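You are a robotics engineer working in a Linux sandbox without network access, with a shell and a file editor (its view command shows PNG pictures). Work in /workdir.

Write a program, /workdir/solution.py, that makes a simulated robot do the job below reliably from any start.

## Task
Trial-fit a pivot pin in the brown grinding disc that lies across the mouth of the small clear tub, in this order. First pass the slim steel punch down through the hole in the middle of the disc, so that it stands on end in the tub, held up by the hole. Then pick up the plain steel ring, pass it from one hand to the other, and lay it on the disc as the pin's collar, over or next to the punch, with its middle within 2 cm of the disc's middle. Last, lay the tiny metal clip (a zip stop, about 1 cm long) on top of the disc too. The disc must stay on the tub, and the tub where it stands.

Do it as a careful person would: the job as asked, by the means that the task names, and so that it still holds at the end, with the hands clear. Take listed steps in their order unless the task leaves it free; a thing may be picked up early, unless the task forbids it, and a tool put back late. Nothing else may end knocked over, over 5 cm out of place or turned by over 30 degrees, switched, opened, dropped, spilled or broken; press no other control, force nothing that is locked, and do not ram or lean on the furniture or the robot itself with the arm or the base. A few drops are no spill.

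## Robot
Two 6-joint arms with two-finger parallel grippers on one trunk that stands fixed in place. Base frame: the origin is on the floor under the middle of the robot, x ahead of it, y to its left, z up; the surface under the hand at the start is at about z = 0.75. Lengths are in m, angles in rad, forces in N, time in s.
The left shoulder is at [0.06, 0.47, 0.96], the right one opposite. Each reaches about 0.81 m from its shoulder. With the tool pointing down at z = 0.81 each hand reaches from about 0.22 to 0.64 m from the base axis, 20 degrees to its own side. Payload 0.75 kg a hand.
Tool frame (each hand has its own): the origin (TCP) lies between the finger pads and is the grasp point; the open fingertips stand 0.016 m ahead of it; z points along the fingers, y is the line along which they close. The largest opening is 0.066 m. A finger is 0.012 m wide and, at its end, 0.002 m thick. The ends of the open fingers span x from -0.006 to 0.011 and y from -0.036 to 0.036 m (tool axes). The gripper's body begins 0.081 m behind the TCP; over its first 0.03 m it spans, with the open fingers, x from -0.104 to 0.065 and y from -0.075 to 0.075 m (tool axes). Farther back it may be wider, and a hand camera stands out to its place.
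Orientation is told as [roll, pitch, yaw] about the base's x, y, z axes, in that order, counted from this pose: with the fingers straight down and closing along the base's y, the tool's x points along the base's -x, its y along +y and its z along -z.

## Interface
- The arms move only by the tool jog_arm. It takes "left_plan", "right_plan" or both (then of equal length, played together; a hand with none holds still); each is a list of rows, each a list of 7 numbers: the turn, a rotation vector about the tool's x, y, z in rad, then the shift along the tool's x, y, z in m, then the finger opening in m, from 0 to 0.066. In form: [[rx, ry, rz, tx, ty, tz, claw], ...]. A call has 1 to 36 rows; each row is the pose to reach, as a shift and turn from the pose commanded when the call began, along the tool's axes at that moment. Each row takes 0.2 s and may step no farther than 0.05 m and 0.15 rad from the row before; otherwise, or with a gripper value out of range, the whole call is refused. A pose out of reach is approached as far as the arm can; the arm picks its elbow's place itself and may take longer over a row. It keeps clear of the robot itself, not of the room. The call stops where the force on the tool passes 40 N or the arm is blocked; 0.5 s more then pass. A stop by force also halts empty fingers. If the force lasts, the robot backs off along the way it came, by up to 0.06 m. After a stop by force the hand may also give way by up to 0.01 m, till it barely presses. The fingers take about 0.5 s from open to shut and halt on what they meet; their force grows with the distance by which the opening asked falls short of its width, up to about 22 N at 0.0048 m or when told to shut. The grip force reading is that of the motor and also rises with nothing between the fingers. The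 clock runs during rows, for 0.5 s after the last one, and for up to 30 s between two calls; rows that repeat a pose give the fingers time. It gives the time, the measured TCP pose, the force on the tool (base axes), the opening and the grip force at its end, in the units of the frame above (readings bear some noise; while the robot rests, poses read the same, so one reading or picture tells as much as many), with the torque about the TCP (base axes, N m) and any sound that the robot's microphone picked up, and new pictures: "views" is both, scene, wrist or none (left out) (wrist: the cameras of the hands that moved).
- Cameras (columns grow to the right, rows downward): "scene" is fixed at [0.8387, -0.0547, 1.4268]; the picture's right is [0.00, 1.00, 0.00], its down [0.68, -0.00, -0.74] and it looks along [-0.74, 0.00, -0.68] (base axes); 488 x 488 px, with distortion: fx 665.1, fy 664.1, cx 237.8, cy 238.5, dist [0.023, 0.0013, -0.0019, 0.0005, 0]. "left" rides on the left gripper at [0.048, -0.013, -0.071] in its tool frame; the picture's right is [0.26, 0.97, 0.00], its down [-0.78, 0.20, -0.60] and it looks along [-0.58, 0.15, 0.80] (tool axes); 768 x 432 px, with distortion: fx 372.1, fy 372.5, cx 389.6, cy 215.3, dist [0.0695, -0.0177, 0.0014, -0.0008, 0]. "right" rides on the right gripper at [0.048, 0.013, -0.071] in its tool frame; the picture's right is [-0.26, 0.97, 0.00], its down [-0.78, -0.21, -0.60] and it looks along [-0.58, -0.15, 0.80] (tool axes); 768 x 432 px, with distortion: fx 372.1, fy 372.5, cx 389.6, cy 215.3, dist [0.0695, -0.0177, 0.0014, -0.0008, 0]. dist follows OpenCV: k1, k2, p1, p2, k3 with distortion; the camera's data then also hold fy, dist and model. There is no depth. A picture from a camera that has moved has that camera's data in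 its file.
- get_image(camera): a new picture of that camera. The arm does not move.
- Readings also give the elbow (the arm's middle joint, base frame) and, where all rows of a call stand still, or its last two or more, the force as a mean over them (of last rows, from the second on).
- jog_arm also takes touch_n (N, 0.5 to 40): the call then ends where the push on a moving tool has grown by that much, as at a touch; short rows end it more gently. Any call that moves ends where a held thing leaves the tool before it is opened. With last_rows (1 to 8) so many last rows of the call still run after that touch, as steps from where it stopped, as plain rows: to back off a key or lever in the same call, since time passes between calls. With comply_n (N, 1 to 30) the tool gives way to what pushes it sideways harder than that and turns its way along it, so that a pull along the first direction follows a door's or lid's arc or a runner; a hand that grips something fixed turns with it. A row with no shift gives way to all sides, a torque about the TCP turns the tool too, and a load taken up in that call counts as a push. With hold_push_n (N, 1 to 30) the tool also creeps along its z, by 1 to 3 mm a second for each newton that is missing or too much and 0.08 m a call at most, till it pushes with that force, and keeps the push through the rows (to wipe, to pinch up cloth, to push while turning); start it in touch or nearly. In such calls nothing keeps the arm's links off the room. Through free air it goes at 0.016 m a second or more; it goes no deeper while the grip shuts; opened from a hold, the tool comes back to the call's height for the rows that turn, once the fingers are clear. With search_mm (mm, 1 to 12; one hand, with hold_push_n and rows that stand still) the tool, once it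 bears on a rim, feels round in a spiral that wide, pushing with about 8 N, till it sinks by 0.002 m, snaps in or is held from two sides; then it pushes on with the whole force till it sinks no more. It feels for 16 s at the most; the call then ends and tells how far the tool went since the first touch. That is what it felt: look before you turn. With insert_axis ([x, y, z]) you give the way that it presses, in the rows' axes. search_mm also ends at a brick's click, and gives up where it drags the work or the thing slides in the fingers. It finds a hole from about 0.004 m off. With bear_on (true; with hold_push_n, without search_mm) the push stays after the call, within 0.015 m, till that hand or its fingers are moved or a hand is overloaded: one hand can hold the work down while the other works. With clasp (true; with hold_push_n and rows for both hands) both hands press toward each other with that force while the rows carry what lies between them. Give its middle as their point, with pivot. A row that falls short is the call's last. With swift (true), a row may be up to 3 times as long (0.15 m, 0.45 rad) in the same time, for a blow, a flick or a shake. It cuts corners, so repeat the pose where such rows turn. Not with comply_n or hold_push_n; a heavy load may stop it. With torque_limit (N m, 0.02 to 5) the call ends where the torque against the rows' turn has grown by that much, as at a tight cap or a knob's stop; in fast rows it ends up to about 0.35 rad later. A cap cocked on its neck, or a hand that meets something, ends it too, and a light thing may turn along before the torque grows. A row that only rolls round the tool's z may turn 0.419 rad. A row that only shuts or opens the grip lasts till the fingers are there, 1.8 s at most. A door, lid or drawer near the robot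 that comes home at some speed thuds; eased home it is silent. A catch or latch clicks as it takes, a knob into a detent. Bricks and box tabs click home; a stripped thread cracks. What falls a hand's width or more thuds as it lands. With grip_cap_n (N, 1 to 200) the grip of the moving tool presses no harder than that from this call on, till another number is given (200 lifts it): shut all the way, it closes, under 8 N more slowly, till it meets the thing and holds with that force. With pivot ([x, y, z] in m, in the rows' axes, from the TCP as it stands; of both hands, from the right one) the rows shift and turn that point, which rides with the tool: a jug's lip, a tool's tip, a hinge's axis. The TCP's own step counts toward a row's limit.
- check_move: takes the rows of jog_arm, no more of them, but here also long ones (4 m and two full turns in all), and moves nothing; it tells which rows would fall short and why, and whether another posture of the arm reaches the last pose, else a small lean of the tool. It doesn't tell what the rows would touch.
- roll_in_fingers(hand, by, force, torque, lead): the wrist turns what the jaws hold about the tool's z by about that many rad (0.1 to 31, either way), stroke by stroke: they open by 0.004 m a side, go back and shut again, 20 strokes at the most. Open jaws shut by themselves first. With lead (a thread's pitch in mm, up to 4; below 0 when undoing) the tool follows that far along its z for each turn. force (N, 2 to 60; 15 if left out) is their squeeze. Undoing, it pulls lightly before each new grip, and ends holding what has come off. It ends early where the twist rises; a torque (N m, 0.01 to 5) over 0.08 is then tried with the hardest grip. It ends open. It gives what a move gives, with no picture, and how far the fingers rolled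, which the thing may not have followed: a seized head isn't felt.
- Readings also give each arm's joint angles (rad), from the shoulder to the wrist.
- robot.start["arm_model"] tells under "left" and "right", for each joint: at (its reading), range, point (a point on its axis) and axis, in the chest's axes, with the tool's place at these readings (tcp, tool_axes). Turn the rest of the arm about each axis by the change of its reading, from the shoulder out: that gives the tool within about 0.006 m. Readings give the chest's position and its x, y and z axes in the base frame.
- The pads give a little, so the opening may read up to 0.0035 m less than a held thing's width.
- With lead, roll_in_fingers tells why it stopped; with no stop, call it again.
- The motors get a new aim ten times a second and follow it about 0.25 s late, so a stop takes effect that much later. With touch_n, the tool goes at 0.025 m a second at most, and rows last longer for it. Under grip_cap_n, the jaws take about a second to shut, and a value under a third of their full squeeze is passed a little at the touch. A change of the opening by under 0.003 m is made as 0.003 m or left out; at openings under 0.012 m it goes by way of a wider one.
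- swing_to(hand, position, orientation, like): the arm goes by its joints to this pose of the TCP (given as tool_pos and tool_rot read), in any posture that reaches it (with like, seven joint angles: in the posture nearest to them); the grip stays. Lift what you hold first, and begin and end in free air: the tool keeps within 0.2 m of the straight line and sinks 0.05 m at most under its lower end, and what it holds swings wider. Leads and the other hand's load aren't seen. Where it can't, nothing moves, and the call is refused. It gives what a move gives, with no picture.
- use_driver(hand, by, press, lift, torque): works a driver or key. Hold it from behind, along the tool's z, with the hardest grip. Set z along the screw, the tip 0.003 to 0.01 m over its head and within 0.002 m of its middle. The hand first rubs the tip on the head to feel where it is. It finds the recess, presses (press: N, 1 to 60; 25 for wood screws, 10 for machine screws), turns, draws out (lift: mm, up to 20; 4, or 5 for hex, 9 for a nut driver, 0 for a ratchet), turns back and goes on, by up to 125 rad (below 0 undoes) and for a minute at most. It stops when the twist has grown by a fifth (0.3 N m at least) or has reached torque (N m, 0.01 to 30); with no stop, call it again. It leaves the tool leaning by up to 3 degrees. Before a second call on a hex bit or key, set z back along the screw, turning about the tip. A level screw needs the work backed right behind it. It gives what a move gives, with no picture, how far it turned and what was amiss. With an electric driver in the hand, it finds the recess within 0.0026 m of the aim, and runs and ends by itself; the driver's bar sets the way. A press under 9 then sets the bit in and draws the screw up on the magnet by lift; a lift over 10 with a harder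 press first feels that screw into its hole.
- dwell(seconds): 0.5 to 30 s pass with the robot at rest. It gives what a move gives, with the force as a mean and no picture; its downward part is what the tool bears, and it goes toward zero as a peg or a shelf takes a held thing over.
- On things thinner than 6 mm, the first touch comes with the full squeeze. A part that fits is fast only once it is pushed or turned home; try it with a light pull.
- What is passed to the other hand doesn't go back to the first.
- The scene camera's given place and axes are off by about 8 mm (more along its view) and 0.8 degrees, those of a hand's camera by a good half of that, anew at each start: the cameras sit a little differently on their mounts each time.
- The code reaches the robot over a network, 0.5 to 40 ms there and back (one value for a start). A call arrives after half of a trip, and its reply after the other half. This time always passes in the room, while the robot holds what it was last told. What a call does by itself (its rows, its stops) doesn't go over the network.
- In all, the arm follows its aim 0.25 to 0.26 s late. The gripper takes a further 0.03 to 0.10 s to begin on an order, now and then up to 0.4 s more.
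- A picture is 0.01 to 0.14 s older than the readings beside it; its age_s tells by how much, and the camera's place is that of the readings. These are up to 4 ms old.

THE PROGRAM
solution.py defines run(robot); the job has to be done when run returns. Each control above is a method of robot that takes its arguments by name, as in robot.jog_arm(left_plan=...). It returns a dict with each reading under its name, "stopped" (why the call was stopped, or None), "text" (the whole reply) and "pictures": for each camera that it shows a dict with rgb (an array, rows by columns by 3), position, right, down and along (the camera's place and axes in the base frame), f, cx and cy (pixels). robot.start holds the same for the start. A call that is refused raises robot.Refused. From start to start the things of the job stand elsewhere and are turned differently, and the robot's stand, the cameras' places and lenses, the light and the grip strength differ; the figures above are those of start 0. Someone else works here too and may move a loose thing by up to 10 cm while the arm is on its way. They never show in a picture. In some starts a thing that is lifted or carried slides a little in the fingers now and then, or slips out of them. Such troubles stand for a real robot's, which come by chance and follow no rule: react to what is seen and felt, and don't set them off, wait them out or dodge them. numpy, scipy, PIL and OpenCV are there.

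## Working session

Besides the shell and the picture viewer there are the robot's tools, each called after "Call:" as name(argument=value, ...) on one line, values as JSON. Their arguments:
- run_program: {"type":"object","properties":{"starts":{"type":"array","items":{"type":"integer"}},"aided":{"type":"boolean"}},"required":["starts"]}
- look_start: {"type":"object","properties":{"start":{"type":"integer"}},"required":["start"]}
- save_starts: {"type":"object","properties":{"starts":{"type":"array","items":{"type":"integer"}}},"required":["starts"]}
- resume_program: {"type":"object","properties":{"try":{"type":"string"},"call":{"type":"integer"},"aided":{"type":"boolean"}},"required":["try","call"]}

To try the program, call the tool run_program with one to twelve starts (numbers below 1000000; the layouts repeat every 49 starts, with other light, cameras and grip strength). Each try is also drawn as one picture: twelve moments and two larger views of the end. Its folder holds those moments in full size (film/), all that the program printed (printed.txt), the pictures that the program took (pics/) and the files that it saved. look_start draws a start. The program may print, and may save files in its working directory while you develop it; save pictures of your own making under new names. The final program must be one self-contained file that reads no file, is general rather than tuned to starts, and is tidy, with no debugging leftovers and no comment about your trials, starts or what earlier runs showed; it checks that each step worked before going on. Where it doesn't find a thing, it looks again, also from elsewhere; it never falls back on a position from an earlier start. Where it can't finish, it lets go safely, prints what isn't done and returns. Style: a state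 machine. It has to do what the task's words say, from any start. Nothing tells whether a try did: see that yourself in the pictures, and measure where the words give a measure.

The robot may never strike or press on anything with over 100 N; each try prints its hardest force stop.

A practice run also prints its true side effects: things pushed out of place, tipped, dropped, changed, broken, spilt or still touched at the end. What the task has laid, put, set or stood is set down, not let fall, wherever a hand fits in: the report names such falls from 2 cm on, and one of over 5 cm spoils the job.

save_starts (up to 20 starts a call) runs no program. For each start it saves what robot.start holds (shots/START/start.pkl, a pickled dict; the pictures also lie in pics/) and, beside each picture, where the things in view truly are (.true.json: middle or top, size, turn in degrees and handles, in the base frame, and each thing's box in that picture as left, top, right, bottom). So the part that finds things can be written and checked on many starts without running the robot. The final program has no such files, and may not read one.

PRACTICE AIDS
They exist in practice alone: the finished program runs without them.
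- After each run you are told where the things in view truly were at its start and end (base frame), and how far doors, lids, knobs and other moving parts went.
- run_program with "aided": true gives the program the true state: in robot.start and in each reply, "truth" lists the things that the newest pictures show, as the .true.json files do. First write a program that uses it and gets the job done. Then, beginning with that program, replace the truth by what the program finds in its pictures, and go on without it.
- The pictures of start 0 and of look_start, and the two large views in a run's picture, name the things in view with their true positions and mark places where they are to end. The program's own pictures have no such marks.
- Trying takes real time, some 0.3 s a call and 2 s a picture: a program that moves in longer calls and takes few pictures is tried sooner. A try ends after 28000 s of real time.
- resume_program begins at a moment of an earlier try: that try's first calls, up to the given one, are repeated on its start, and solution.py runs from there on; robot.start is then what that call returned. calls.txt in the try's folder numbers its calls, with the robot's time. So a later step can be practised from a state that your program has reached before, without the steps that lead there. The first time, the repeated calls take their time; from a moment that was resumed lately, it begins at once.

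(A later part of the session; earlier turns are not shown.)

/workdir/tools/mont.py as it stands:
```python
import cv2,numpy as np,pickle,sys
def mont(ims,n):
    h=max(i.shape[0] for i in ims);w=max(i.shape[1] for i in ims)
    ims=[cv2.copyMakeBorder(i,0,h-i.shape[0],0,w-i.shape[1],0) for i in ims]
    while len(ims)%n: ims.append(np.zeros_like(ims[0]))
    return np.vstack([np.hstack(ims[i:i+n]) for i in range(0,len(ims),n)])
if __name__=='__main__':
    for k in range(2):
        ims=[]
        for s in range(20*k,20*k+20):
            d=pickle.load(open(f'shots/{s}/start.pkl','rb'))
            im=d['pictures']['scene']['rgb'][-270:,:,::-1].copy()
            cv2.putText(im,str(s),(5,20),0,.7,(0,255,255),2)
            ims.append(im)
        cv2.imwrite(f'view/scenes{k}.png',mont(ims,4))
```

```bash
cd /workdir; ls; wc -l src/* exp/* tools/*; cat src/10_base.py
```

```text
exp
pics
runs
shots
solution.py
src
start0
tools
view
  302 src/10_base.py
  227 src/20_view.py
   34 exp/e1.py
   30 exp/e2.py
   21 exp/e3.py
    9 exp/e4.py
   85 exp/lib.py
    9 tools/a3.py
   24 tools/a4.py
    3 tools/build.sh
   43 tools/caltest.py
   29 tools/discgeo.py
   36 tools/errfit.py
   53 tools/fingers.py
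   51 tools/fingers2.py
   29 tools/geo.py
   15 tools/mont.py
    8 tools/pm.py
   13 tools/summ.py
   16 tools/t_disc.py
  114 tools/truepose.py
 1151 total
import cv2
import numpy as np
from scipy.spatial.transform import Rotation

# Sizes of the work (m). Heights are in the base frame.
TABLE = 0.75
DISC_TOP, DISC_RADIUS, DISC_EDGE = TABLE + 0.0516, 0.0419, 0.0021
BUSH_RISE, BUSH_RADIUS, HOLE_RADIUS = 0.0015, 0.0146, 0.0076
TUB_RADIUS = 0.057
PUNCH_LENGTH, PUNCH_RADIUS, PUNCH_TAPER, PUNCH_TIP_RADIUS = 0.064, 0.004, 0.014, 0.002
RING_RADIUS, RING_WIRE = 0.0107, 0.0018
CLIP_SIZE = (0.012, 0.0046, 0.003)

WIDE_OPEN = 0.066
FINGER_AHEAD = 0.016
TOOL_DOWN = np.diag([-1.0, 1.0, -1.0])
X, Y, Z = np.eye(3)


class Setback(Exception):
    """A step did not work out; the state machine decides how to go on."""


# --------------------------------------------------------------------------
# Geometry. Poses are 4 x 4 matrices.

def unit(v):
    return v / np.linalg.norm(v, axis=-1, keepdims=True)


def turn(vector):
    return cv2.Rodrigues(np.asarray(vector, float))[0]


def turn_of(matrix):
    return Rotation.from_matrix(matrix[:3, :3]).as_rotvec()


def pose(position=(0, 0, 0), axes=np.eye(3)):
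    result = np.eye(4)
    result[:3, :3], result[:3, 3] = axes, position
    return result


def nudge(twist):
    """The pose that a shift (first three) and a turn (last three) lead to."""
    return pose(twist[:3], turn(twist[3:]))


def inverse(frame):
    return pose(-frame[:3, 3] @ frame[:3, :3], frame[:3, :3].T)


def carry(frame, points):
    return np.asarray(points) @ frame[:3, :3].T + frame[:3, 3]


def shifted(frame, shift):
    return pose(frame[:3, 3] + shift, frame[:3, :3])


def gap(start, goal):
    """Shift and turn from one pose to another, in base axes."""
    return np.r_[goal[:3, 3] - start[:3, 3], turn_of(goal[:3, :3] @ start[:3, :3].T)]


def axes_along(z, x_hint):
    y = unit(np.cross(z, x_hint))
    return np.column_stack([np.cross(y, unit(z)), y, unit(z)])


def heading(angle):
    angle = np.asarray(angle, float)
    return np.stack([np.cos(angle), np.sin(angle), 0 * angle], -1)


def tool_axes(yaw, lean=0.0, roll=0.0):
    """Fingers down, swung by `lean` toward the heading `yaw`, then rolled about themselves."""
    return turn(yaw * Z) @ turn(-lean * Y) @ TOOL_DOWN @ turn(roll * Z)


def robust_fit(residual, spread, scale=0.6, rounds=5):
    """Least squares with Cauchy weights; `spread` is how far each unknown may be from zero."""
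    spread = np.asarray(spread, float)
    x = np.zeros(len(spread))
    for _ in range(rounds):
        r = residual(x * spread)
        jac = np.array([(residual((x + 1e-4 * d) * spread) - r) / 1e-4 for d in np.eye(len(x))])
        weighted = jac / (scale ** 2 + r ** 2)
        x -= np.linalg.solve(weighted @ jac.T + np.eye(len(x)), weighted @ r + x)
    return x * spread


# --------------------------------------------------------------------------
# Arms

class Chain:
    """Seven links joined by six joints, each of which turns about its own z."""

    def __init__(self, links):
        self.links = links

    def frames(self, q):
        result = [self.links[0]]
        for angle, link in zip(q, self.links[1:]):
            c, s = np.cos(angle), np.sin(angle)
            joint = np.array([[c, -s, 0, 0], [s, c, 0, 0], [0, 0, 1, 0], [0, 0, 0, 1]])
            result.append(result[-1] @ joint @ link)
        return np.array(result)

    def end(self, q):
        return self.frames(q)[-1]

    def solve(self, goal, q, rounds=30):
        """Joint angles near q that reach the goal, or None."""
        weight = np.array([1, 1, 1, 0.3, 0.3, 0.3])
        for _ in range(rounds):
            frames = self.frames(q)
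            error = gap(frames[-1], goal) * weight
            if np.linalg.norm(error) < 3e-5:
                return q
            axes, arms = frames[:6, :3, 2], frames[-1, :3, 3] - frames[:6, :3, 3]
            jac = np.c_[np.cross(axes, arms), axes] * weight
            step = np.linalg.solve(jac @ jac.T + 2e-5 * np.eye(6), jac @ error)
            q = q + step * min(1.0, 0.5 / np.abs(step).max())
        return None


class Arm:
    """One arm. Its poses are true poses of the point midway between the fingertips.

    `motor` is the chain as the robot believes it, `real` the calibrated one. The joints
    sag and stick, so each command runs ahead of its joint by the slack that it needs.
    """

    JOINTS = [0, 1, 3, 4, 5, 6]
    EASY_POSTURE = np.array([0.7, 0.3, 1.5, 0.0, 1.1, 0.0])
    MASSES = np.array([0.83, 0.49, 0.45, 0.13, 0.75])
    # Joint minus command while the joint goes up and down: at no load, and per N m of load.
    SLACK = np.array([[-2.5, -11.0, -4.6, -2.5, -3.0, -3.5], [2.5, 10.3, 2.3, 2.5, 3.0, 3.5]]) / 1000
    SLACK_PER_LOAD = np.array([[0.0, 2.0, 0.9, 10.0, 5.0, 0.0], [0.0, 4.1, 2.3, 10.0, 5.0, 0.0]]) / 1000

    def __init__(self, robot, readings, name):
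        self.robot, self.readings, self.name = robot, readings, name
        self.side = 1 if name == "left" else -1
        model = robot.start["arm_model"][name]
        chest = pose(readings["chest position"], np.array(readings["chest axes"]).T)
        links, previous = [], inverse(chest)
        for j in self.JOINTS:
            axis = np.array(model["axis"][j])
            frame = pose(model["point"][j], axes_along(axis, np.eye(3)[np.abs(axis).argmin()]))
            links.append(inverse(previous) @ frame @ pose(axes=turn(-model["at"][j] * Z)))
            previous = frame
        tool = pose(model["tcp"], Rotation.from_matrix(np.array(model["tool_axes"]).T).as_matrix())
        self.motor = Chain(links + [inverse(previous) @ tool])
        self.design = links + [self.motor.links[-1] @ pose(FINGER_AHEAD * Z)]
        self.real = Chain(self.design)
        self.limits = np.array(model["range"])[self.JOINTS] + [0.1, -0.1]
        self.limits[2, 0], self.limits[4, 0] = 0.5, 0.25  # elbow and wrist stay bent
        self.shoulder = self.motor.frames(self.EASY_POSTURE)[1, :3, 3]
        self.slack_bias = np.zeros((2, 6))
        self.claw = WIDE_OPEN
        self.q = np.array(readings[name + "_joint angles"])[self.JOINTS]
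        self.note(robot.start)
        self.command = self.q
        self.camera = inverse(self.tip) @ View(robot.start["pictures"][name]).pose

    @property
    def tip(self):
        return self.real.end(self.q)

    @property
    def opening(self):
        return self.readings[self.name + "_opening"]

    def note(self, reply):
        """Takes in a reply; the pose reading gives finer joint angles than the encoders do."""
        self.readings.update(reply)
        coarse = np.array(self.readings[self.name + "_joint angles"])[self.JOINTS]
        axes = Rotation.from_euler("xyz", self.readings[self.name + "_tool_rot"]).as_matrix()
        fine = self.motor.solve(pose(self.readings[self.name + "_tool_pos"], axes @ TOOL_DOWN), coarse)
        self.q = coarse if fine is None else fine

    def outward(self, point):
        """Heading from the shoulder to a point."""
        return np.arctan2(point[1] - self.shoulder[1], point[0] - self.shoulder[0])

    def within_limits(self, q):
        return q is not None and np.all((q >= self.limits[:, 0]) & (q <= self.limits[:, 1]))

    def posture(self, goal):
        """Joint angles with the elbow up and the wrist unflipped that reach the goal, or None."""
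        frames = self.real.frames(self.EASY_POSTURE)
        wrist = carry(goal @ inverse(frames[6]), frames[4, :3, 3])
        if np.linalg.norm(wrist - self.shoulder) > 0.61:
            return None
        q = self.EASY_POSTURE.copy()
        q[5] = turn_of(inverse(frames[6]) @ goal) @ frames[6, :3, :3].T @ frames[5, :3, 2]
        q = self.real.solve(goal, q)
        if q is None:
            return None
        if q[4] < 0:
            q = q * [1, 1, 1, 1, -1, 1] + [0, 0, 0, np.pi, 0, np.pi]
        q = self.real.solve(goal, (q + np.pi) % (2 * np.pi) - np.pi)
        return q if self.within_limits(q) else None

    def slack(self, q):
        frames = self.motor.frames(q)
        points, axes = frames[:6, :3, 3], frames[:6, :3, 2]
        centres = np.vstack([(points[1:5] + points[2:]) / 2, carry(frames[6], [-0.012, 0, -0.085])])
        borne = np.triu(np.ones((6, 5)), -1) * self.MASSES
        levers = borne @ centres - borne.sum(1, keepdims=True) * points
        load = (np.cross(levers, -9.81 * Z) * axes).sum(1)
        return self.SLACK + self.SLACK_PER_LOAD * load + self.slack_bias

    def anchor(self, q):
        """Swings to a posture, after which the commanded pose is known exactly."""
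        goal = self.motor.end(q)
        angles = Rotation.from_matrix(goal[:3, :3] @ TOOL_DOWN).as_euler("xyz")
        self.note(self.robot.swing_to(hand=self.name, position=goal[:3, 3].tolist(),
                                      orientation=angles.tolist(), like=np.insert(q, 2, 0).tolist()))
        self.command = q

    def play(self, commands, **options):
        """Sends joint commands as rows, in as many calls as that takes."""
        pending = [self.command]
        for q in commands:
            step = gap(self.motor.end(pending[-1]), self.motor.end(q))
            parts = int(max(np.linalg.norm(step[:3]) / 0.04, np.linalg.norm(step[3:]) / 0.13)) + 1
            pending.extend(np.linspace(pending[-1], q, parts + 1)[1:])
        del pending[0]
        while pending:
            origin, rows = inverse(self.motor.end(self.command)), []
            while pending and len(rows) < 36 and (not rows or np.linalg.norm(rows[-1][:3]) < 2.7):
                self.command = pending.pop(0)
                step = origin @ self.motor.end(self.command)
                rows.append([*turn_of(step).tolist(), *step[:3, 3].tolist(), float(self.claw)])
            reply = self.robot.jog_arm(**{self.name + "_plan": rows}, **options)
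            self.note(reply)
            if reply["stopped"]:
                self.command = self.q - self.slack(self.q).mean(0)
                raise Setback(f"the {self.name} arm was stopped: {reply['stopped']}")

    def follow(self, path, free=True):
        """Leads the joints along a path; in free air their slack is learnt on the way."""
        start, previous, commands = self.q, self.q, [self.command]
        direction = np.zeros(6)
        for q in path:
            moving = np.abs(q - previous) > 4e-4
            direction = np.where(moving, np.sign(q - previous), direction)
            slack = self.slack(q)
            ahead = np.where(direction > 0, slack[0], slack[1])
            if len(commands) == 1:
                take_up = previous - ahead - 0.002 * direction
                commands.append(np.where(direction * (take_up - commands[0]) > 0, take_up, commands[0]))
            commands.append(np.where(moving, q - ahead, commands[-1]))
            previous = np.where(moving, q, previous)
        self.play(commands[1:] + commands[-1:])
        if free:
            surprise = self.q - self.command - ahead
            slid = np.abs(self.q - start) > 0.004
            for row, sign in enumerate((1, -1)):
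                self.slack_bias[row] += np.where(slid & (direction == sign), 0.4 * surprise, 0)

    def line(self, goal, pace):
        """Postures along the straight way to the goal, `pace` metres apart."""
        start, q, path = self.tip, self.q, []
        step = gap(start, goal)
        count = int(max(np.linalg.norm(step[:3]), 0.2 * np.linalg.norm(step[3:])) / pace) + 1
        for part in np.linspace(0, 1, count + 1)[1:]:
            q = self.real.solve(pose(start[:3, 3] + part * step[:3],
                                     turn(part * step[3:]) @ start[:3, :3]), q)
            if q is None:
                raise Setback(f"the {self.name} arm cannot reach that far")
            path.append(q)
        return path

    def glide(self, goal, pace=0.01, free=True):
        self.follow(self.line(goal, pace), free)

    def settle(self, goal, pace=0.01, within=0.001):
        """Glides to the goal and corrects until the fingertips are there."""
        for _ in range(4):
            self.glide(goal, pace)
            if np.linalg.norm(gap(self.tip, goal)[:3]) < within:
                break

    def sweep(self, goal_q):
        """Postures of a smooth move by the joints."""
        span = np.abs(goal_q - self.q) * [0.6, 0.6, 0.5, 0.2, 0.2, 0.2]
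        parts = np.linspace(0, 1, int(np.linalg.norm(span) / 0.022) + 4)[1:, None]
        return list(self.q + (goal_q - self.q) * (3 * parts ** 2 - 2 * parts ** 3))

    def grip(self, width, **options):
        self.claw = width
        self.play([self.command] * 3, **options)

    def look(self):
        view = View(self.robot.get_image(camera=self.name)["pictures"][self.name], self.tip @ self.camera)
        view.arm, view.q, view.opening = self, self.q, self.opening
        view.mask_fingers(self.tip, self.opening)
        return view
```

```bash
cd /workdir; cat src/20_view.py; cat tools/geo.py tools/pm.py tools/build.sh
```

```text
# --------------------------------------------------------------------------
# Pictures

def sample(image, pixels):
    """Bilinear look-up at any array of pixels; NaN outside the picture."""
    flat = np.asarray(pixels, np.float32).reshape(-1, pixels.shape[-2], 2)
    values = cv2.remap(image, flat[..., 0], flat[..., 1], cv2.INTER_LINEAR,
                       borderMode=cv2.BORDER_CONSTANT, borderValue=(np.nan,) * 4)
    return values.reshape(pixels.shape[:-1] + image.shape[2:])


def blur(image, sigma):
    return cv2.GaussianBlur(image, (0, 0), sigma)


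def finger_corners(opening, side):
    """In the tip frame: a finger's outer and two inner end corners, and two edges that run back."""
    mirror = np.array([1, side, 1])
    corners = np.array([[0.00475, 0.00165, 0.0005], [0.0049, 0.0001, 0.0002], [-0.0049, -0.0001, -0.0002]])
    edges = np.array([[0.202, 0.435, -1], [-0.362, 0.101, -1]])
    return (corners + opening / 2 * Y) * mirror, edges * mirror


class View:
    """A picture, white-balanced on the table, and the camera that took it."""

    def __init__(self, picture, camera=None):
        axes = Rotation.from_matrix(np.array([picture[k] for k in ("right", "down", "along")]).T)
        self.pose = pose(picture["position"], axes.as_matrix()) if camera is None else camera
        self.focus = np.array([picture["f"], picture.get("fy", picture["f"])])
        self.middle = np.array([picture["cx"], picture["cy"]])
        self.distortion = np.array(picture.get("dist", np.zeros(5)), float)
        rgb = picture["rgb"].astype(np.float32)
        level = rgb.mean(-1)
        white = np.median(rgb[level >= np.percentile(level, 65)], axis=0)
        self.rgb = rgb / np.maximum(white, 1).astype(np.float32)
        self.grey = blur(self.rgb.mean(-1), 0.8)
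        self.hidden = np.zeros(level.shape, np.float32)  # NaN where fingers are in the way
        self.arm = self.q = self.opening = None

    @property
    def eye(self):
        return self.pose[:3, 3]

    def project(self, points):
        v = (np.asarray(points) - self.eye) @ self.pose[:3, :3]
        depth = np.maximum(v[..., 2], 1e-3)
        x, y = v[..., 0] / depth, v[..., 1] / depth
        k1, k2, p1, p2, k3 = self.distortion
        r = np.minimum(x * x + y * y, 2.0)
        gain = 1 + r * (k1 + r * (k2 + r * k3))
        bent = np.stack([x * gain + 2 * p1 * x * y + p2 * (r + 2 * x * x),
                         y * gain + 2 * p2 * x * y + p1 * (r + 2 * y * y)], -1)
        return bent * self.focus + self.middle

    def mask_fingers(self, tip, opening):
        mask = np.zeros(self.hidden.shape, np.uint8)
        for side in (-1, 1):
            (outer, near, far), (back_outer, back_far) = finger_corners(opening, side)
            reach = np.linspace(0, 0.09, 10)[:, None]
            outline = np.vstack([(outer + reach * back_outer)[::-1], near, far + reach * back_far])
            cv2.fillPoly(mask, [np.int32(self.project(carry(tip, outline)))], 1)
        self.hidden[cv2.dilate(mask, np.ones((7, 7), np.uint8)) > 0] = np.nan

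    def plan(self, image, grid):
        """The image as it lies on a grid of points; NaN where they cannot be seen."""
        hidden = self.hidden if image.ndim == 2 else self.hidden[..., None]
        return sample(image + hidden, self.project(grid))


def level_grid(middle, half, step):
    """Points on a level square; rows run along x, columns along y."""
    span = np.arange(-round(half / step), round(half / step) + 1) * step
    return middle + span[:, None, None] * X + span[None, :, None] * Y


def edge_normals(view, points, tangents, outwards):
    pixels = view.project(points)
    along = unit(view.project(points + 1e-4 * tangents) - pixels)
    normals = along[:, ::-1] * [1, -1]
    facing = ((view.project(points + 1e-4 * outwards) - pixels) * normals).sum(1)
    return pixels, normals * np.where(facing < 0, -1, 1)[:, None]


def trace_edges(image, pixels, normals, reach, least):
    """The steepest rise along each normal: where it is, and whether it is steep enough."""
    steps = np.arange(-reach, reach + 0.1, 0.5)
    rise = np.gradient(sample(image, pixels[:, None] + steps[:, None] * normals[:, None]), 0.5, axis=1)
    seen = np.isfinite(rise)
    rise = np.where(seen, rise, -1.0)
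    rows, best = np.arange(len(rise)), np.clip(rise.argmax(1), 1, len(steps) - 2)
    before, peak, after = (rise[rows, best + k] for k in (-1, 0, 1))
    fine = np.clip(0.5 * (before - after) / np.minimum(before - 2 * peak + after, -1e-9), -1, 1)
    good = (peak > least) & seen[rows, best - 1] & seen[rows, best + 1]
    return pixels + (steps[best] + 0.5 * fine)[:, None] * normals, good


def fit_outline(view, image, frame, outline, reaches, spread, least):
    """Moves a frame until its outline (points, tangents, bright sides) lies on the image's edges.

    Returns the frame and the share of the outline that is confirmed.
    """
    twist = np.zeros(6)
    for reach in reaches:
        now = frame @ nudge(twist)
        points, tangents, outwards = outline(now)
        pixels, normals = edge_normals(view, carry(now, points), tangents @ now[:3, :3].T,
                                       outwards @ now[:3, :3].T)
        found, good = trace_edges(image, pixels, normals, reach, least)

        def misses(x):
            return ((view.project(carry(frame @ nudge(x), points)) - found) * normals).sum(1)[good]

        twist = robust_fit(misses, spread, scale=max(0.5, reach / 6))
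    return frame @ nudge(twist), np.sum(np.abs(misses(twist)) < 1.0) / len(points)


def find_fingers(views):
    """Where the camera sits in the tip frame, from views with the hand wide open, or None.

    The fingers are black and do not move in the picture, so they stay dark in all views.
    """
    view = views[-1]
    image = np.minimum(np.max([v.grey for v in views], axis=0), 0.8)
    parts = []
    for side in (-1, 1):
        (outer, near, far), (back_outer, back_far) = finger_corners(view.opening, side)
        for start, along, outward, span in ((outer, back_outer, X + side * Y, (0.002, 0.022, 14)),
                                            (near, far - near, Z, (0.15, 0.85, 10)),
                                            (far, back_far, -X, (0.002, 0.03, 14))):
            parts += [(start + s * along, unit(along), outward) for s in np.linspace(*span)]
    outline = tuple(map(np.array, zip(*parts)))
    tip = view.pose @ inverse(view.arm.camera)
    _, normals = edge_normals(view, carry(tip, outline[0]), *(a @ tip[:3, :3].T for a in outline[1:]))
    shifts = np.mgrid[-0.018:0.0181:0.0012, -0.018:0.0181:0.0012, -0.018:0.0181:0.003].reshape(3, -1).T
    pixels, soft = view.project(carry(tip, outline[0] + shifts[:, None])), blur(image, 2)
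    contrast = np.nansum(sample(soft, pixels + 3 * normals) - sample(soft, pixels - 3 * normals), axis=1)
    tip, share = fit_outline(view, image, tip @ pose(shifts[contrast.argmax()]), lambda _: outline,
                             (8, 4, 2), [0.01] * 3 + [0.008] * 3, 0.03)
    return inverse(tip) @ view.pose if share > 0.7 else None


def spot_disc(view, middle, half):
    """Roughly where a dark brown disc with a pale middle lies near a point, or None."""
    step = 0.002
    grid = level_grid(np.r_[middle[:2], DISC_TOP], half + 0.055, step)
    rgb = view.plan(blur(view.rgb, 1.0), grid)
    grey = rgb.mean(-1)
    with np.errstate(invalid="ignore"):
        brown = (grey < 0.6) & (rgb[..., 0] - rgb[..., 2] > 0.1 * (grey + 0.05))
        pale = grey > 0.45
    radius = np.linalg.norm(level_grid(np.zeros(3), 0.054, step), axis=-1)
    face, around = (radius > 0.018) & (radius < 0.039), (radius > 0.045) & (radius < 0.054)

    def share(mask, zone):
        return cv2.filter2D(mask.astype(np.float32), -1, zone / zone.sum(), borderType=cv2.BORDER_CONSTANT)

    score = (share(brown, face) - share(pale & ~brown, face) - share(brown, around)
             - 0.3 * share(brown, radius < 0.012))
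    best = np.unravel_index(score.argmax(), score.shape)
    return grid[best] if score[best] > 0.3 else None


def fit_disc(view, middle, tilt=0.1):
    """The frame of the disc's top face, fitted to its rim and its bush, or None."""
    def outline(frame):
        rim, bush = (heading(np.linspace(0, 2 * np.pi, n, endpoint=False)) for n in (110, 50))
        near = (rim * (carry(inverse(frame), view.eye) - DISC_RADIUS * rim)).sum(1) > 0
        points = np.vstack([DISC_RADIUS * rim - DISC_EDGE * near[:, None] * Z,
                            BUSH_RADIUS * bush + BUSH_RISE * Z])
        outwards = np.vstack([rim, -bush])
        return points, np.cross(outwards, Z), outwards

    scale = view.focus[0] / np.linalg.norm(middle - view.eye)
    frame, share = fit_outline(view, view.grey + view.hidden, pose(middle), outline,
                               (round(0.006 * scale) + 2, 6, 3, 2), [0.02] * 3 + [tilt, tilt, 1e-6], 0.012)
    return (frame, share) if share > 0.3 else (None, share)


# --------------------------------------------------------------------------
# Calibration

# How far each link may be off: shift and turn in the frame of its joint, the last at the tip.
LINK_SPREAD = np.array([[0.003, 0.003, 0.003, 0.008, 0.008, 0.020],
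                        [0.001, 0.001, 0.001, 0.003, 0.003, 0.020],
                        [0.001, 0.001, 0.001, 0.003, 0.003, 0.025],
                        [0.001, 0.001, 0.001, 0.003, 0.003, 0.050],
                        [0.001, 0.001, 0.001, 0.003, 0.003, 0.045],
                        [0.001, 0.001, 0.001, 0.003, 0.003, 0.070],
                        [0.004, 0.004, 0.004, 0.005, 0.005, 0.005]])


def calibrate(arms, sightings, disc):
    """Fits both arms' links, and the disc's place, to sightings of the level disc.

    A sighting is (arm, joint angles, the disc's frame in the camera's). Returns the place.
    """
    size = LINK_SPREAD.size
    spread = np.r_[np.tile(LINK_SPREAD.ravel(), len(arms)), 0.02, 0.02]
    noise = np.array([0.0007, 0.0007, 0.0007, 0.006, 0.006])
    x = np.zeros(len(spread))
    for done in range(9):
        errors = (x * spread)[:-2].reshape(len(arms), 7, 6)
        for arm, twists in zip(arms, errors):
            arm.real = Chain([link @ nudge(twist) for link, twist in zip(arm.design, twists)])
        place = disc + np.r_[(x * spread)[-2:], 0]
        normal, slope = np.eye(len(x)), x.copy()
        for arm, q, seen in sightings:
            frames = arm.real.frames(q)
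            found = frames[-1] @ arm.camera @ seen
            r = np.r_[found[:3, 3] - place, found[:2, 2]] / noise
            axes = frames[:, :3, :3].transpose(0, 2, 1)
            by_link = np.zeros((7, 6, 5))
            by_link[:, :3, :3] = axes
            by_link[:, 3:, :3] = np.cross(axes, (found[:3, 3] - frames[:, :3, 3])[:, None])
            by_link[:, 3:, 3:] = np.cross(axes, found[:3, 2])[..., :2]
            jac = np.zeros((len(x), 5))
            jac[arms.index(arm) * size:][:size] = by_link.reshape(size, 5)
            jac[-2:, :2] = -np.eye(2)
            jac *= spread[:, None] / noise
            weight = 1 if done < 3 else 1 / (1 + r @ r / 15)
            normal += weight * jac @ jac.T
            slope += weight * jac @ r
        x -= np.linalg.solve(normal, slope)
    return place
import numpy as np,cv2,pickle,json,sys
sys.path.insert(0,'/workdir/exp')
from lib import *
class Cam:
    def __init__(s,p):
        s.p=np.array(p['position'],float); M=np.array([p['right'],p['down'],p['along']],float).T
        u,_,vt=np.linalg.svd(M); s.R=u@vt
        s.f=np.array([p['f'],p['fy']]); s.c=np.array([p['cx'],p['cy']]); s.d=np.array(p['dist'],float); s.rgb=p['rgb']
    def px(s,v):
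        x=v[...,0]/v[...,2];y=v[...,1]/v[...,2];r=np.minimum(x*x+y*y,2.2);k1,k2,p1,p2,k3=s.d
        g=1+r*(k1+r*(k2+r*k3))
        return np.stack([x*g+2*p1*x*y+p2*(r+2*x*x),y*g+p1*(r+2*y*y)+2*p2*x*y],-1)*s.f+s.c
    def proj(s,P): return s.px((np.asarray(P)-s.p)@s.R)
    def rays(s,uv):
        K=np.array([[s.f[0],0,s.c[0]],[0,s.f[1],s.c[1]],[0,0,1]])
        n=cv2.undistortPoints(np.asarray(uv,float).reshape(-1,1,2),K,s.d).reshape(-1,2)
        return np.c_[n,np.ones(len(n))]
    def onplane(s,uv,z):
        d=s.rays(uv)@s.R.T
        return s.p+d*((z-s.p[2])/d[:,2])[:,None]
    def top(s,x0,x1,y0,y1,z,res):
        X,Y=np.meshgrid(np.arange(x0,x1,res),np.arange(y0,y1,res),indexing='ij')
        P=np.stack([X,Y,np.full_like(X,z)],-1); v=(P-s.p)@s.R; uv=s.px(v).astype(np.float32); uv[v[...,2]<=0.01]=-9
        return cv2.remap(s.rgb,uv[...,0],uv[...,1],cv2.INTER_LINEAR)
def truth(s):
    out={}
    for c in('scene','left','right'):
        for t in json.load(open(f'/workdir/shots/{s}/pics/000_{c}.true.json'))['things']: out[t['name']]=t
    return out
import sys,cv2,glob,numpy as np
sys.path.insert(0,'/workdir/tools')
from mont import mont
d=sys.argv[1]; n=int(sys.argv[2]); sc=float(sys.argv[3]); ims=[]
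for a in sys.argv[4:]:
    for f in sorted(glob.glob(f'{d}/pics/{a}*.png')):
        im=cv2.imread(f); im=cv2.resize(im,None,fx=sc,fy=sc,interpolation=cv2.INTER_AREA); cv2.putText(im,f.split('/')[-1][:-4],(5,16),0,.5,(0,0,255),1); ims.append(im)
cv2.imwrite('/workdir/view/m.png',mont(ims,n))
#!/bin/bash
# usage: build.sh out parts...
out=$1; shift; cd /workdir; cat "$@" > $out
```

```bash
cd /workdir; cat exp/lib.py; cat exp/e4.py; cat tools/mont.py; cat tools/t_disc.py; ls runs; cat tools/caltest.py
```

```text
import numpy as np, cv2, pickle, os, time
from scipy.spatial.transform import Rotation as Rot
R0=np.diag([-1.,1,-1])
def rpy2R(r): return Rot.from_euler('xyz',r).as_matrix()@R0
def R2rpy(R): return Rot.from_matrix(R@R0).as_euler('xyz')
def rv(v): return cv2.Rodrigues(np.asarray(v,float))[0]
def logR(R): return Rot.from_matrix(R).as_rotvec()
def unit(v): v=np.asarray(v,float); return v/np.linalg.norm(v)
def toolR(az,lean,roll=0.):
    """az: azimuth of tool -x when vertical; lean>0: tool z swings toward az (camera side down)"""
    return rv([0,0,az])@rv([0,-lean,0])@R0@rv([0,0,roll])
class Kin:
    def __init__(s,m,chest):
        idx=[0,1,3,4,5,6]
        s.at=np.array(m['at'])[idx]; s.rng=np.array(m['range'])[idx]
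        s.pt=np.array(m['point'])[idx]+chest; s.ax=np.array([unit(m['axis'][i]) for i in idx])
        s.tcp=np.array(m['tcp'])+chest; s.R=Rot.from_matrix(np.array(m['tool_axes']).T).as_matrix()
    def fk(s,q,jac=False):
        R=np.eye(3);t=np.zeros(3);A=[];P=[]
        for a,p,d in zip(s.ax,s.pt,q-s.at):
            A.append(R@a);P.append(R@p+t)
            Q=rv(a*d); t=R@(p-Q@p)+t; R=R@Q
        p=R@s.tcp+t
        if jac:
            A=np.array(A);P=np.array(P)
            return p,R@s.R,np.vstack([np.cross(A,p-P).T,A.T]),A,P
        return p,R@s.R
    def ik(s,p,R,q,n=60):
        q=np.array(q,float)
        for i in range(n):
            pp,RR,J,_,_=s.fk(q,True)
            e=np.r_[p-pp,0.3*logR(R@RR.T)]; J[3:]*=0.3
            if np.linalg.norm(e)<2e-4: return q
            d=np.linalg.solve(J.T@J+1e-4*np.eye(6),J.T@e)
            q=np.clip(q+d*min(1,0.4/np.abs(d).max()),s.rng[:,0]+.05,s.rng[:,1]-.05)
        return None
    def ik_any(s,p,R,q0):
        best=None
        for j5,j6 in ((q0[3],q0[4]),(0,1.3),(1.,1.2),(-1.,1.2)):
            for j7 in (q0[5],0,2.5,-2.5):
                q=s.ik(p,R,np.r_[q0[:3],j5,j6,j7])
                if q is not None and q[4]>0 and (best is None or np.abs(q-q0).sum()<np.abs(best-q0).sum()): best=q
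        return best
class Bot:
    def __init__(s,robot):
        s.r=robot; s.st=dict(robot.start); s.log=[]
        if 'arm_model' in robot.start:
            s.kin={h:Kin(robot.start['arm_model'][h],np.array([0,0,0.96])) for h in('left','right')}
        s.claw={h:0.066 for h in('left','right')}
        s.rec('start',{},robot.start)
    def rec(s,tag,args,rep):
        s.st.update({k:v for k,v in rep.items() if k not in('pictures','truth')})
        e=dict(s.st); e['tag']=tag; e['args']=args; e['pictures']=rep.get('pictures') or {}; e['truth']=rep.get('truth'); s.log.append(e)
        return rep
    def pose(s,h): return np.array(s.st[h+'_tool_pos']),rpy2R(s.st[h+'_tool_rot'])
    def q(s,h): return np.array(s.st[h+'_joint angles'])[[0,1,3,4,5,6]]
    def rows(s,h,p,R,step=0.03,rstep=0.12,claw=None,hold=0):
        p0,Rc=s.pose(h); d=Rc.T@(p-p0); w=logR(Rc.T@R)
        n=int(max(1,np.ceil(np.linalg.norm(d)/step),np.ceil(np.linalg.norm(w)/rstep)))
        if claw is not None: s.claw[h]=claw
        return [list(map(float,np.r_[w*min(1,k/n),d*min(1,k/n),s.claw[h]])) for k in range(1,n+1+hold)]
    def jog(s,h,rows,tag='jog',**kw):
        kw[h+'_plan']=rows
        return s.rec(tag,kw,s.r.jog_arm(**kw))
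    def move(s,h,p,R,tag='move',step=0.03,claw=None,hold=0,**kw):
        return s.jog(h,s.rows(h,np.array(p,float),R,step=step,claw=claw,hold=hold),tag,**kw)
    def swing(s,h,p,R,tag='swing'):
        q=s.kin[h].ik_any(np.array(p,float),R,s.q(h))
        if q is None: print('no ik',tag,p); return None
        try:
            return s.rec(tag,dict(p=p,R=R,q=q),s.r.swing_to(hand=h,position=list(map(float,p)),orientation=list(map(float,R2rpy(R))),like=list(map(float,np.insert(q,2,0.)))))
        except s.r.Refused as e:
            print('refused',tag,e); return None
    def grip(s,h,w,tag='grip',**kw):
        s.claw[h]=w
        return s.jog(h,[[0,0,0,0,0,0,w]]*2,tag,**kw)
    def pic(s,c,tag='pic'):
        return s.rec(tag,dict(camera=c),s.r.get_image(camera=c))['pictures'][c]
    def err(s,h,p,R,tag=''):
        pp,RR=s.pose(h)
        print(tag,'t=%.1f'%s.st['time'],'dp',np.round((pp-p)*1e3,1),'dr',np.round(np.degrees(logR(RR@R.T)),2),'F',s.st[h+'_wrist_force'],'q',np.round(s.q(h),2),s.st['stopped'])
    def save(s): pickle.dump(s.log,open('log.pkl','wb'))
def things(rep):
    t=rep['truth']
    return t
def run(robot):
    b=Bot(robot)
    try:
        b.swing('left',[.4,.3,.92],toolR(0,0)); b.swing('right',[.42,-.24,.92],toolR(0,-.1))
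        for w in(.066,.048,.032,.018):
            rows=[[0,0,0,0,0,0,w]]*3
            b.rec('fingers',{},robot.jog_arm(left_plan=rows,right_plan=rows,views='wrist'))
    finally:
        b.save()
import cv2,numpy as np,pickle,sys
def mont(ims,n):
    h=max(i.shape[0] for i in ims);w=max(i.shape[1] for i in ims)
    ims=[cv2.copyMakeBorder(i,0,h-i.shape[0],0,w-i.shape[1],0) for i in ims]
    while len(ims)%n: ims.append(np.zeros_like(ims[0]))
    return np.vstack([np.hstack(ims[i:i+n]) for i in range(0,len(ims),n)])
if __name__=='__main__':
    for k in range(2):
        ims=[]
        for s in range(20*k,20*k+20):
            d=pickle.load(open(f'shots/{s}/start.pkl','rb'))
            im=d['pictures']['scene']['rgb'][-270:,:,::-1].copy()
            cv2.putText(im,str(s),(5,20),0,.7,(0,255,255),2)
            ims.append(im)
        cv2.imwrite(f'view/scenes{k}.png',mont(ims,4))
import sys,pickle,json,time; sys.path.insert(0,'/workdir/tools')
exec(open('src/10_base.py').read()+open('src/20_view.py').read())
from geo import truth
np.set_printoptions(suppress=True,linewidth=200,precision=1)
class R: pass
E=[]
for s in range(40):
    d=pickle.load(open(f'shots/{s}/start.pkl','rb')); D=np.array(truth(s)['grinding disc']['centre'])
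    v=View(d['pictures']['scene']); m=spot_disc(v,np.array([.45,0,0]),.3)
    r=R(); r.start=d; o=''
    for h in('left','right'):
        a=Arm(r,dict(d),h); w=View(d['pictures'][h]); w.arm=a; w.opening=a.opening; t=time.time(); c=find_fingers([w])
        o+=f' {h} '+('None' if c is None else str(gap(a.camera,c)*[1e3,1e3,1e3,57,57,57]))
    if s<8 or m is None or 'None' in o: print(s,None if m is None else (m-D)*1e3,o,round(time.time()-t,2))
    E.append(m-D)
print(np.abs(E).max(0)*1e3,np.std(E,0)*1e3)
003_start0
004_start0
004_start1
004_start2
005_start1
006_start3
006_start4
006_start5
006_start6
006_start7
import sys; sys.path.insert(0,'/workdir/tools')
from truepose import *
from errfit import nomcam,torques
import os
np.set_printoptions(suppress=True,linewidth=200,precision=2)
SETS=[]
if not os.path.exists('view/sets.pkl'):
  for d in ['runs/004_start0','runs/004_start1','runs/004_start2']:
    T=pickle.load(open(d+'/true.pkl','rb')); log=pickle.load(open(d+'/log.pkl','rb'))
    E=[(h,e) for e in log if e['tag']=='cal' for h in e['pictures']]
    for (h,e),o in zip(E,T['out']):
        c=Cam(e['pictures'][h]); pic=Pic(c); c.p,c.R=o['p'],o['R']
        for rng in(4,3): ob=disc_obs(c,pic,T['D'],rng); c,r=fit(c,[ob],prior=(.05,.3),scale=.5)
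        o['dc']=c.R.T@(T['D']-c.p); o['dn']=c.R[2]; o['ndo']=len(ob[0])
    for h in('left','right'):
        K=Kin(T['model'][h],np.array([0,0,.96])); O=[o for o in T['out'] if o['h']==h and o['sd'][3:].max()<.005 and o['med']<.5]
        for o in O: o['q']=K.ik(o['tp'],o['tR'],o['q']); o['tau']=torques(K,o['q'])
        SETS.append((h,K,O,T['D']))
  pickle.dump(SETS,open('view/sets.pkl','wb'))
SETS=pickle.load(open('view/sets.pkl','rb'))
A=np.array([np.r_[(o['dc']-o['R'].T@(D-o['p']))*1e3,np.degrees(np.linalg.norm(np.cross(o['dn'],o['R'][2]))),o['ndo']] for h,K,O,D in SETS for o in O if o['ndo']>110])
print('disc-only vs true: rms',np.sqrt((A**2).mean(0)),'mean',A.mean(0),'95',np.percentile(A[:,3],[50,95]))
# general model: each joint gets a full 6-dof placement error
def campose(K,h,q,x):
    cp,cR=nomcam(h); R=np.eye(3);t=np.zeros(3)
    for j,(a,p,d) in enumerate(zip(K.ax,K.pt,q-K.at)):
        e=x[12+6*j:18+6*j]; Q=rv(e[3:]); t=R@(p-Q@p+e[:3])+t; R=R@Q
        Q=rv(a*(d*(1+x[48+j])+x[j])); t=R@(p-Q@p)+t; R=R@Q
    p=R@K.tcp+t; R=R@K.R
    return p+R@(cp+x[6:9]),R@rv(x[9:12])@cR
def prior(lp,lr,g,bp=None,br=None):
    s=np.r_[np.radians([1.2,1.2,1.5,3,2.5,4]),[.007]*3,[.008]*3,np.tile([lp]*3+[lr]*3,6),[g]*6]
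    if bp: s[12:15]=bp; s[15:18]=br
    return s
if __name__=='__main__':
  for name,sg in(('none',prior(1e-6,1e-6,1e-6)),('base',prior(1e-6,1e-6,1e-6,.004,.012)),('pos',prior(.002,1e-6,1e-6)),('rot',prior(1e-6,.008,1e-6)),('gain',prior(1e-6,1e-6,.01)),('all',prior(.002,.008,.01))):
    out=[];X=[]
    for h,K,O,D in SETS:
        def res(x): return np.r_[np.concatenate([np.r_[(p-o['p'])*1e3/.7,np.degrees(logR(R@o['R'].T))/.15] for o in O for p,R in [campose(K,h,o['q'],x*sg)]]),x]
        r=least_squares(res,np.zeros(54),max_nfev=6); e=r.fun[:-54].reshape(-1,6)*[.7,.7,.7,.15,.15,.15]
        out.append(np.r_[np.sqrt((e**2).mean(0)),r.cost+.5*np.linalg.slogdet(r.jac.T@r.jac)[1]]); X.append(r.x*sg)
    print(name,np.mean(out,0))
    if name=='all': X=np.array(X); print(np.sqrt((X[:,12:48]**2).mean(0)).reshape(6,6)*[1e3,1e3,1e3,57,57,57]); print(X[:,48:]*100)
```

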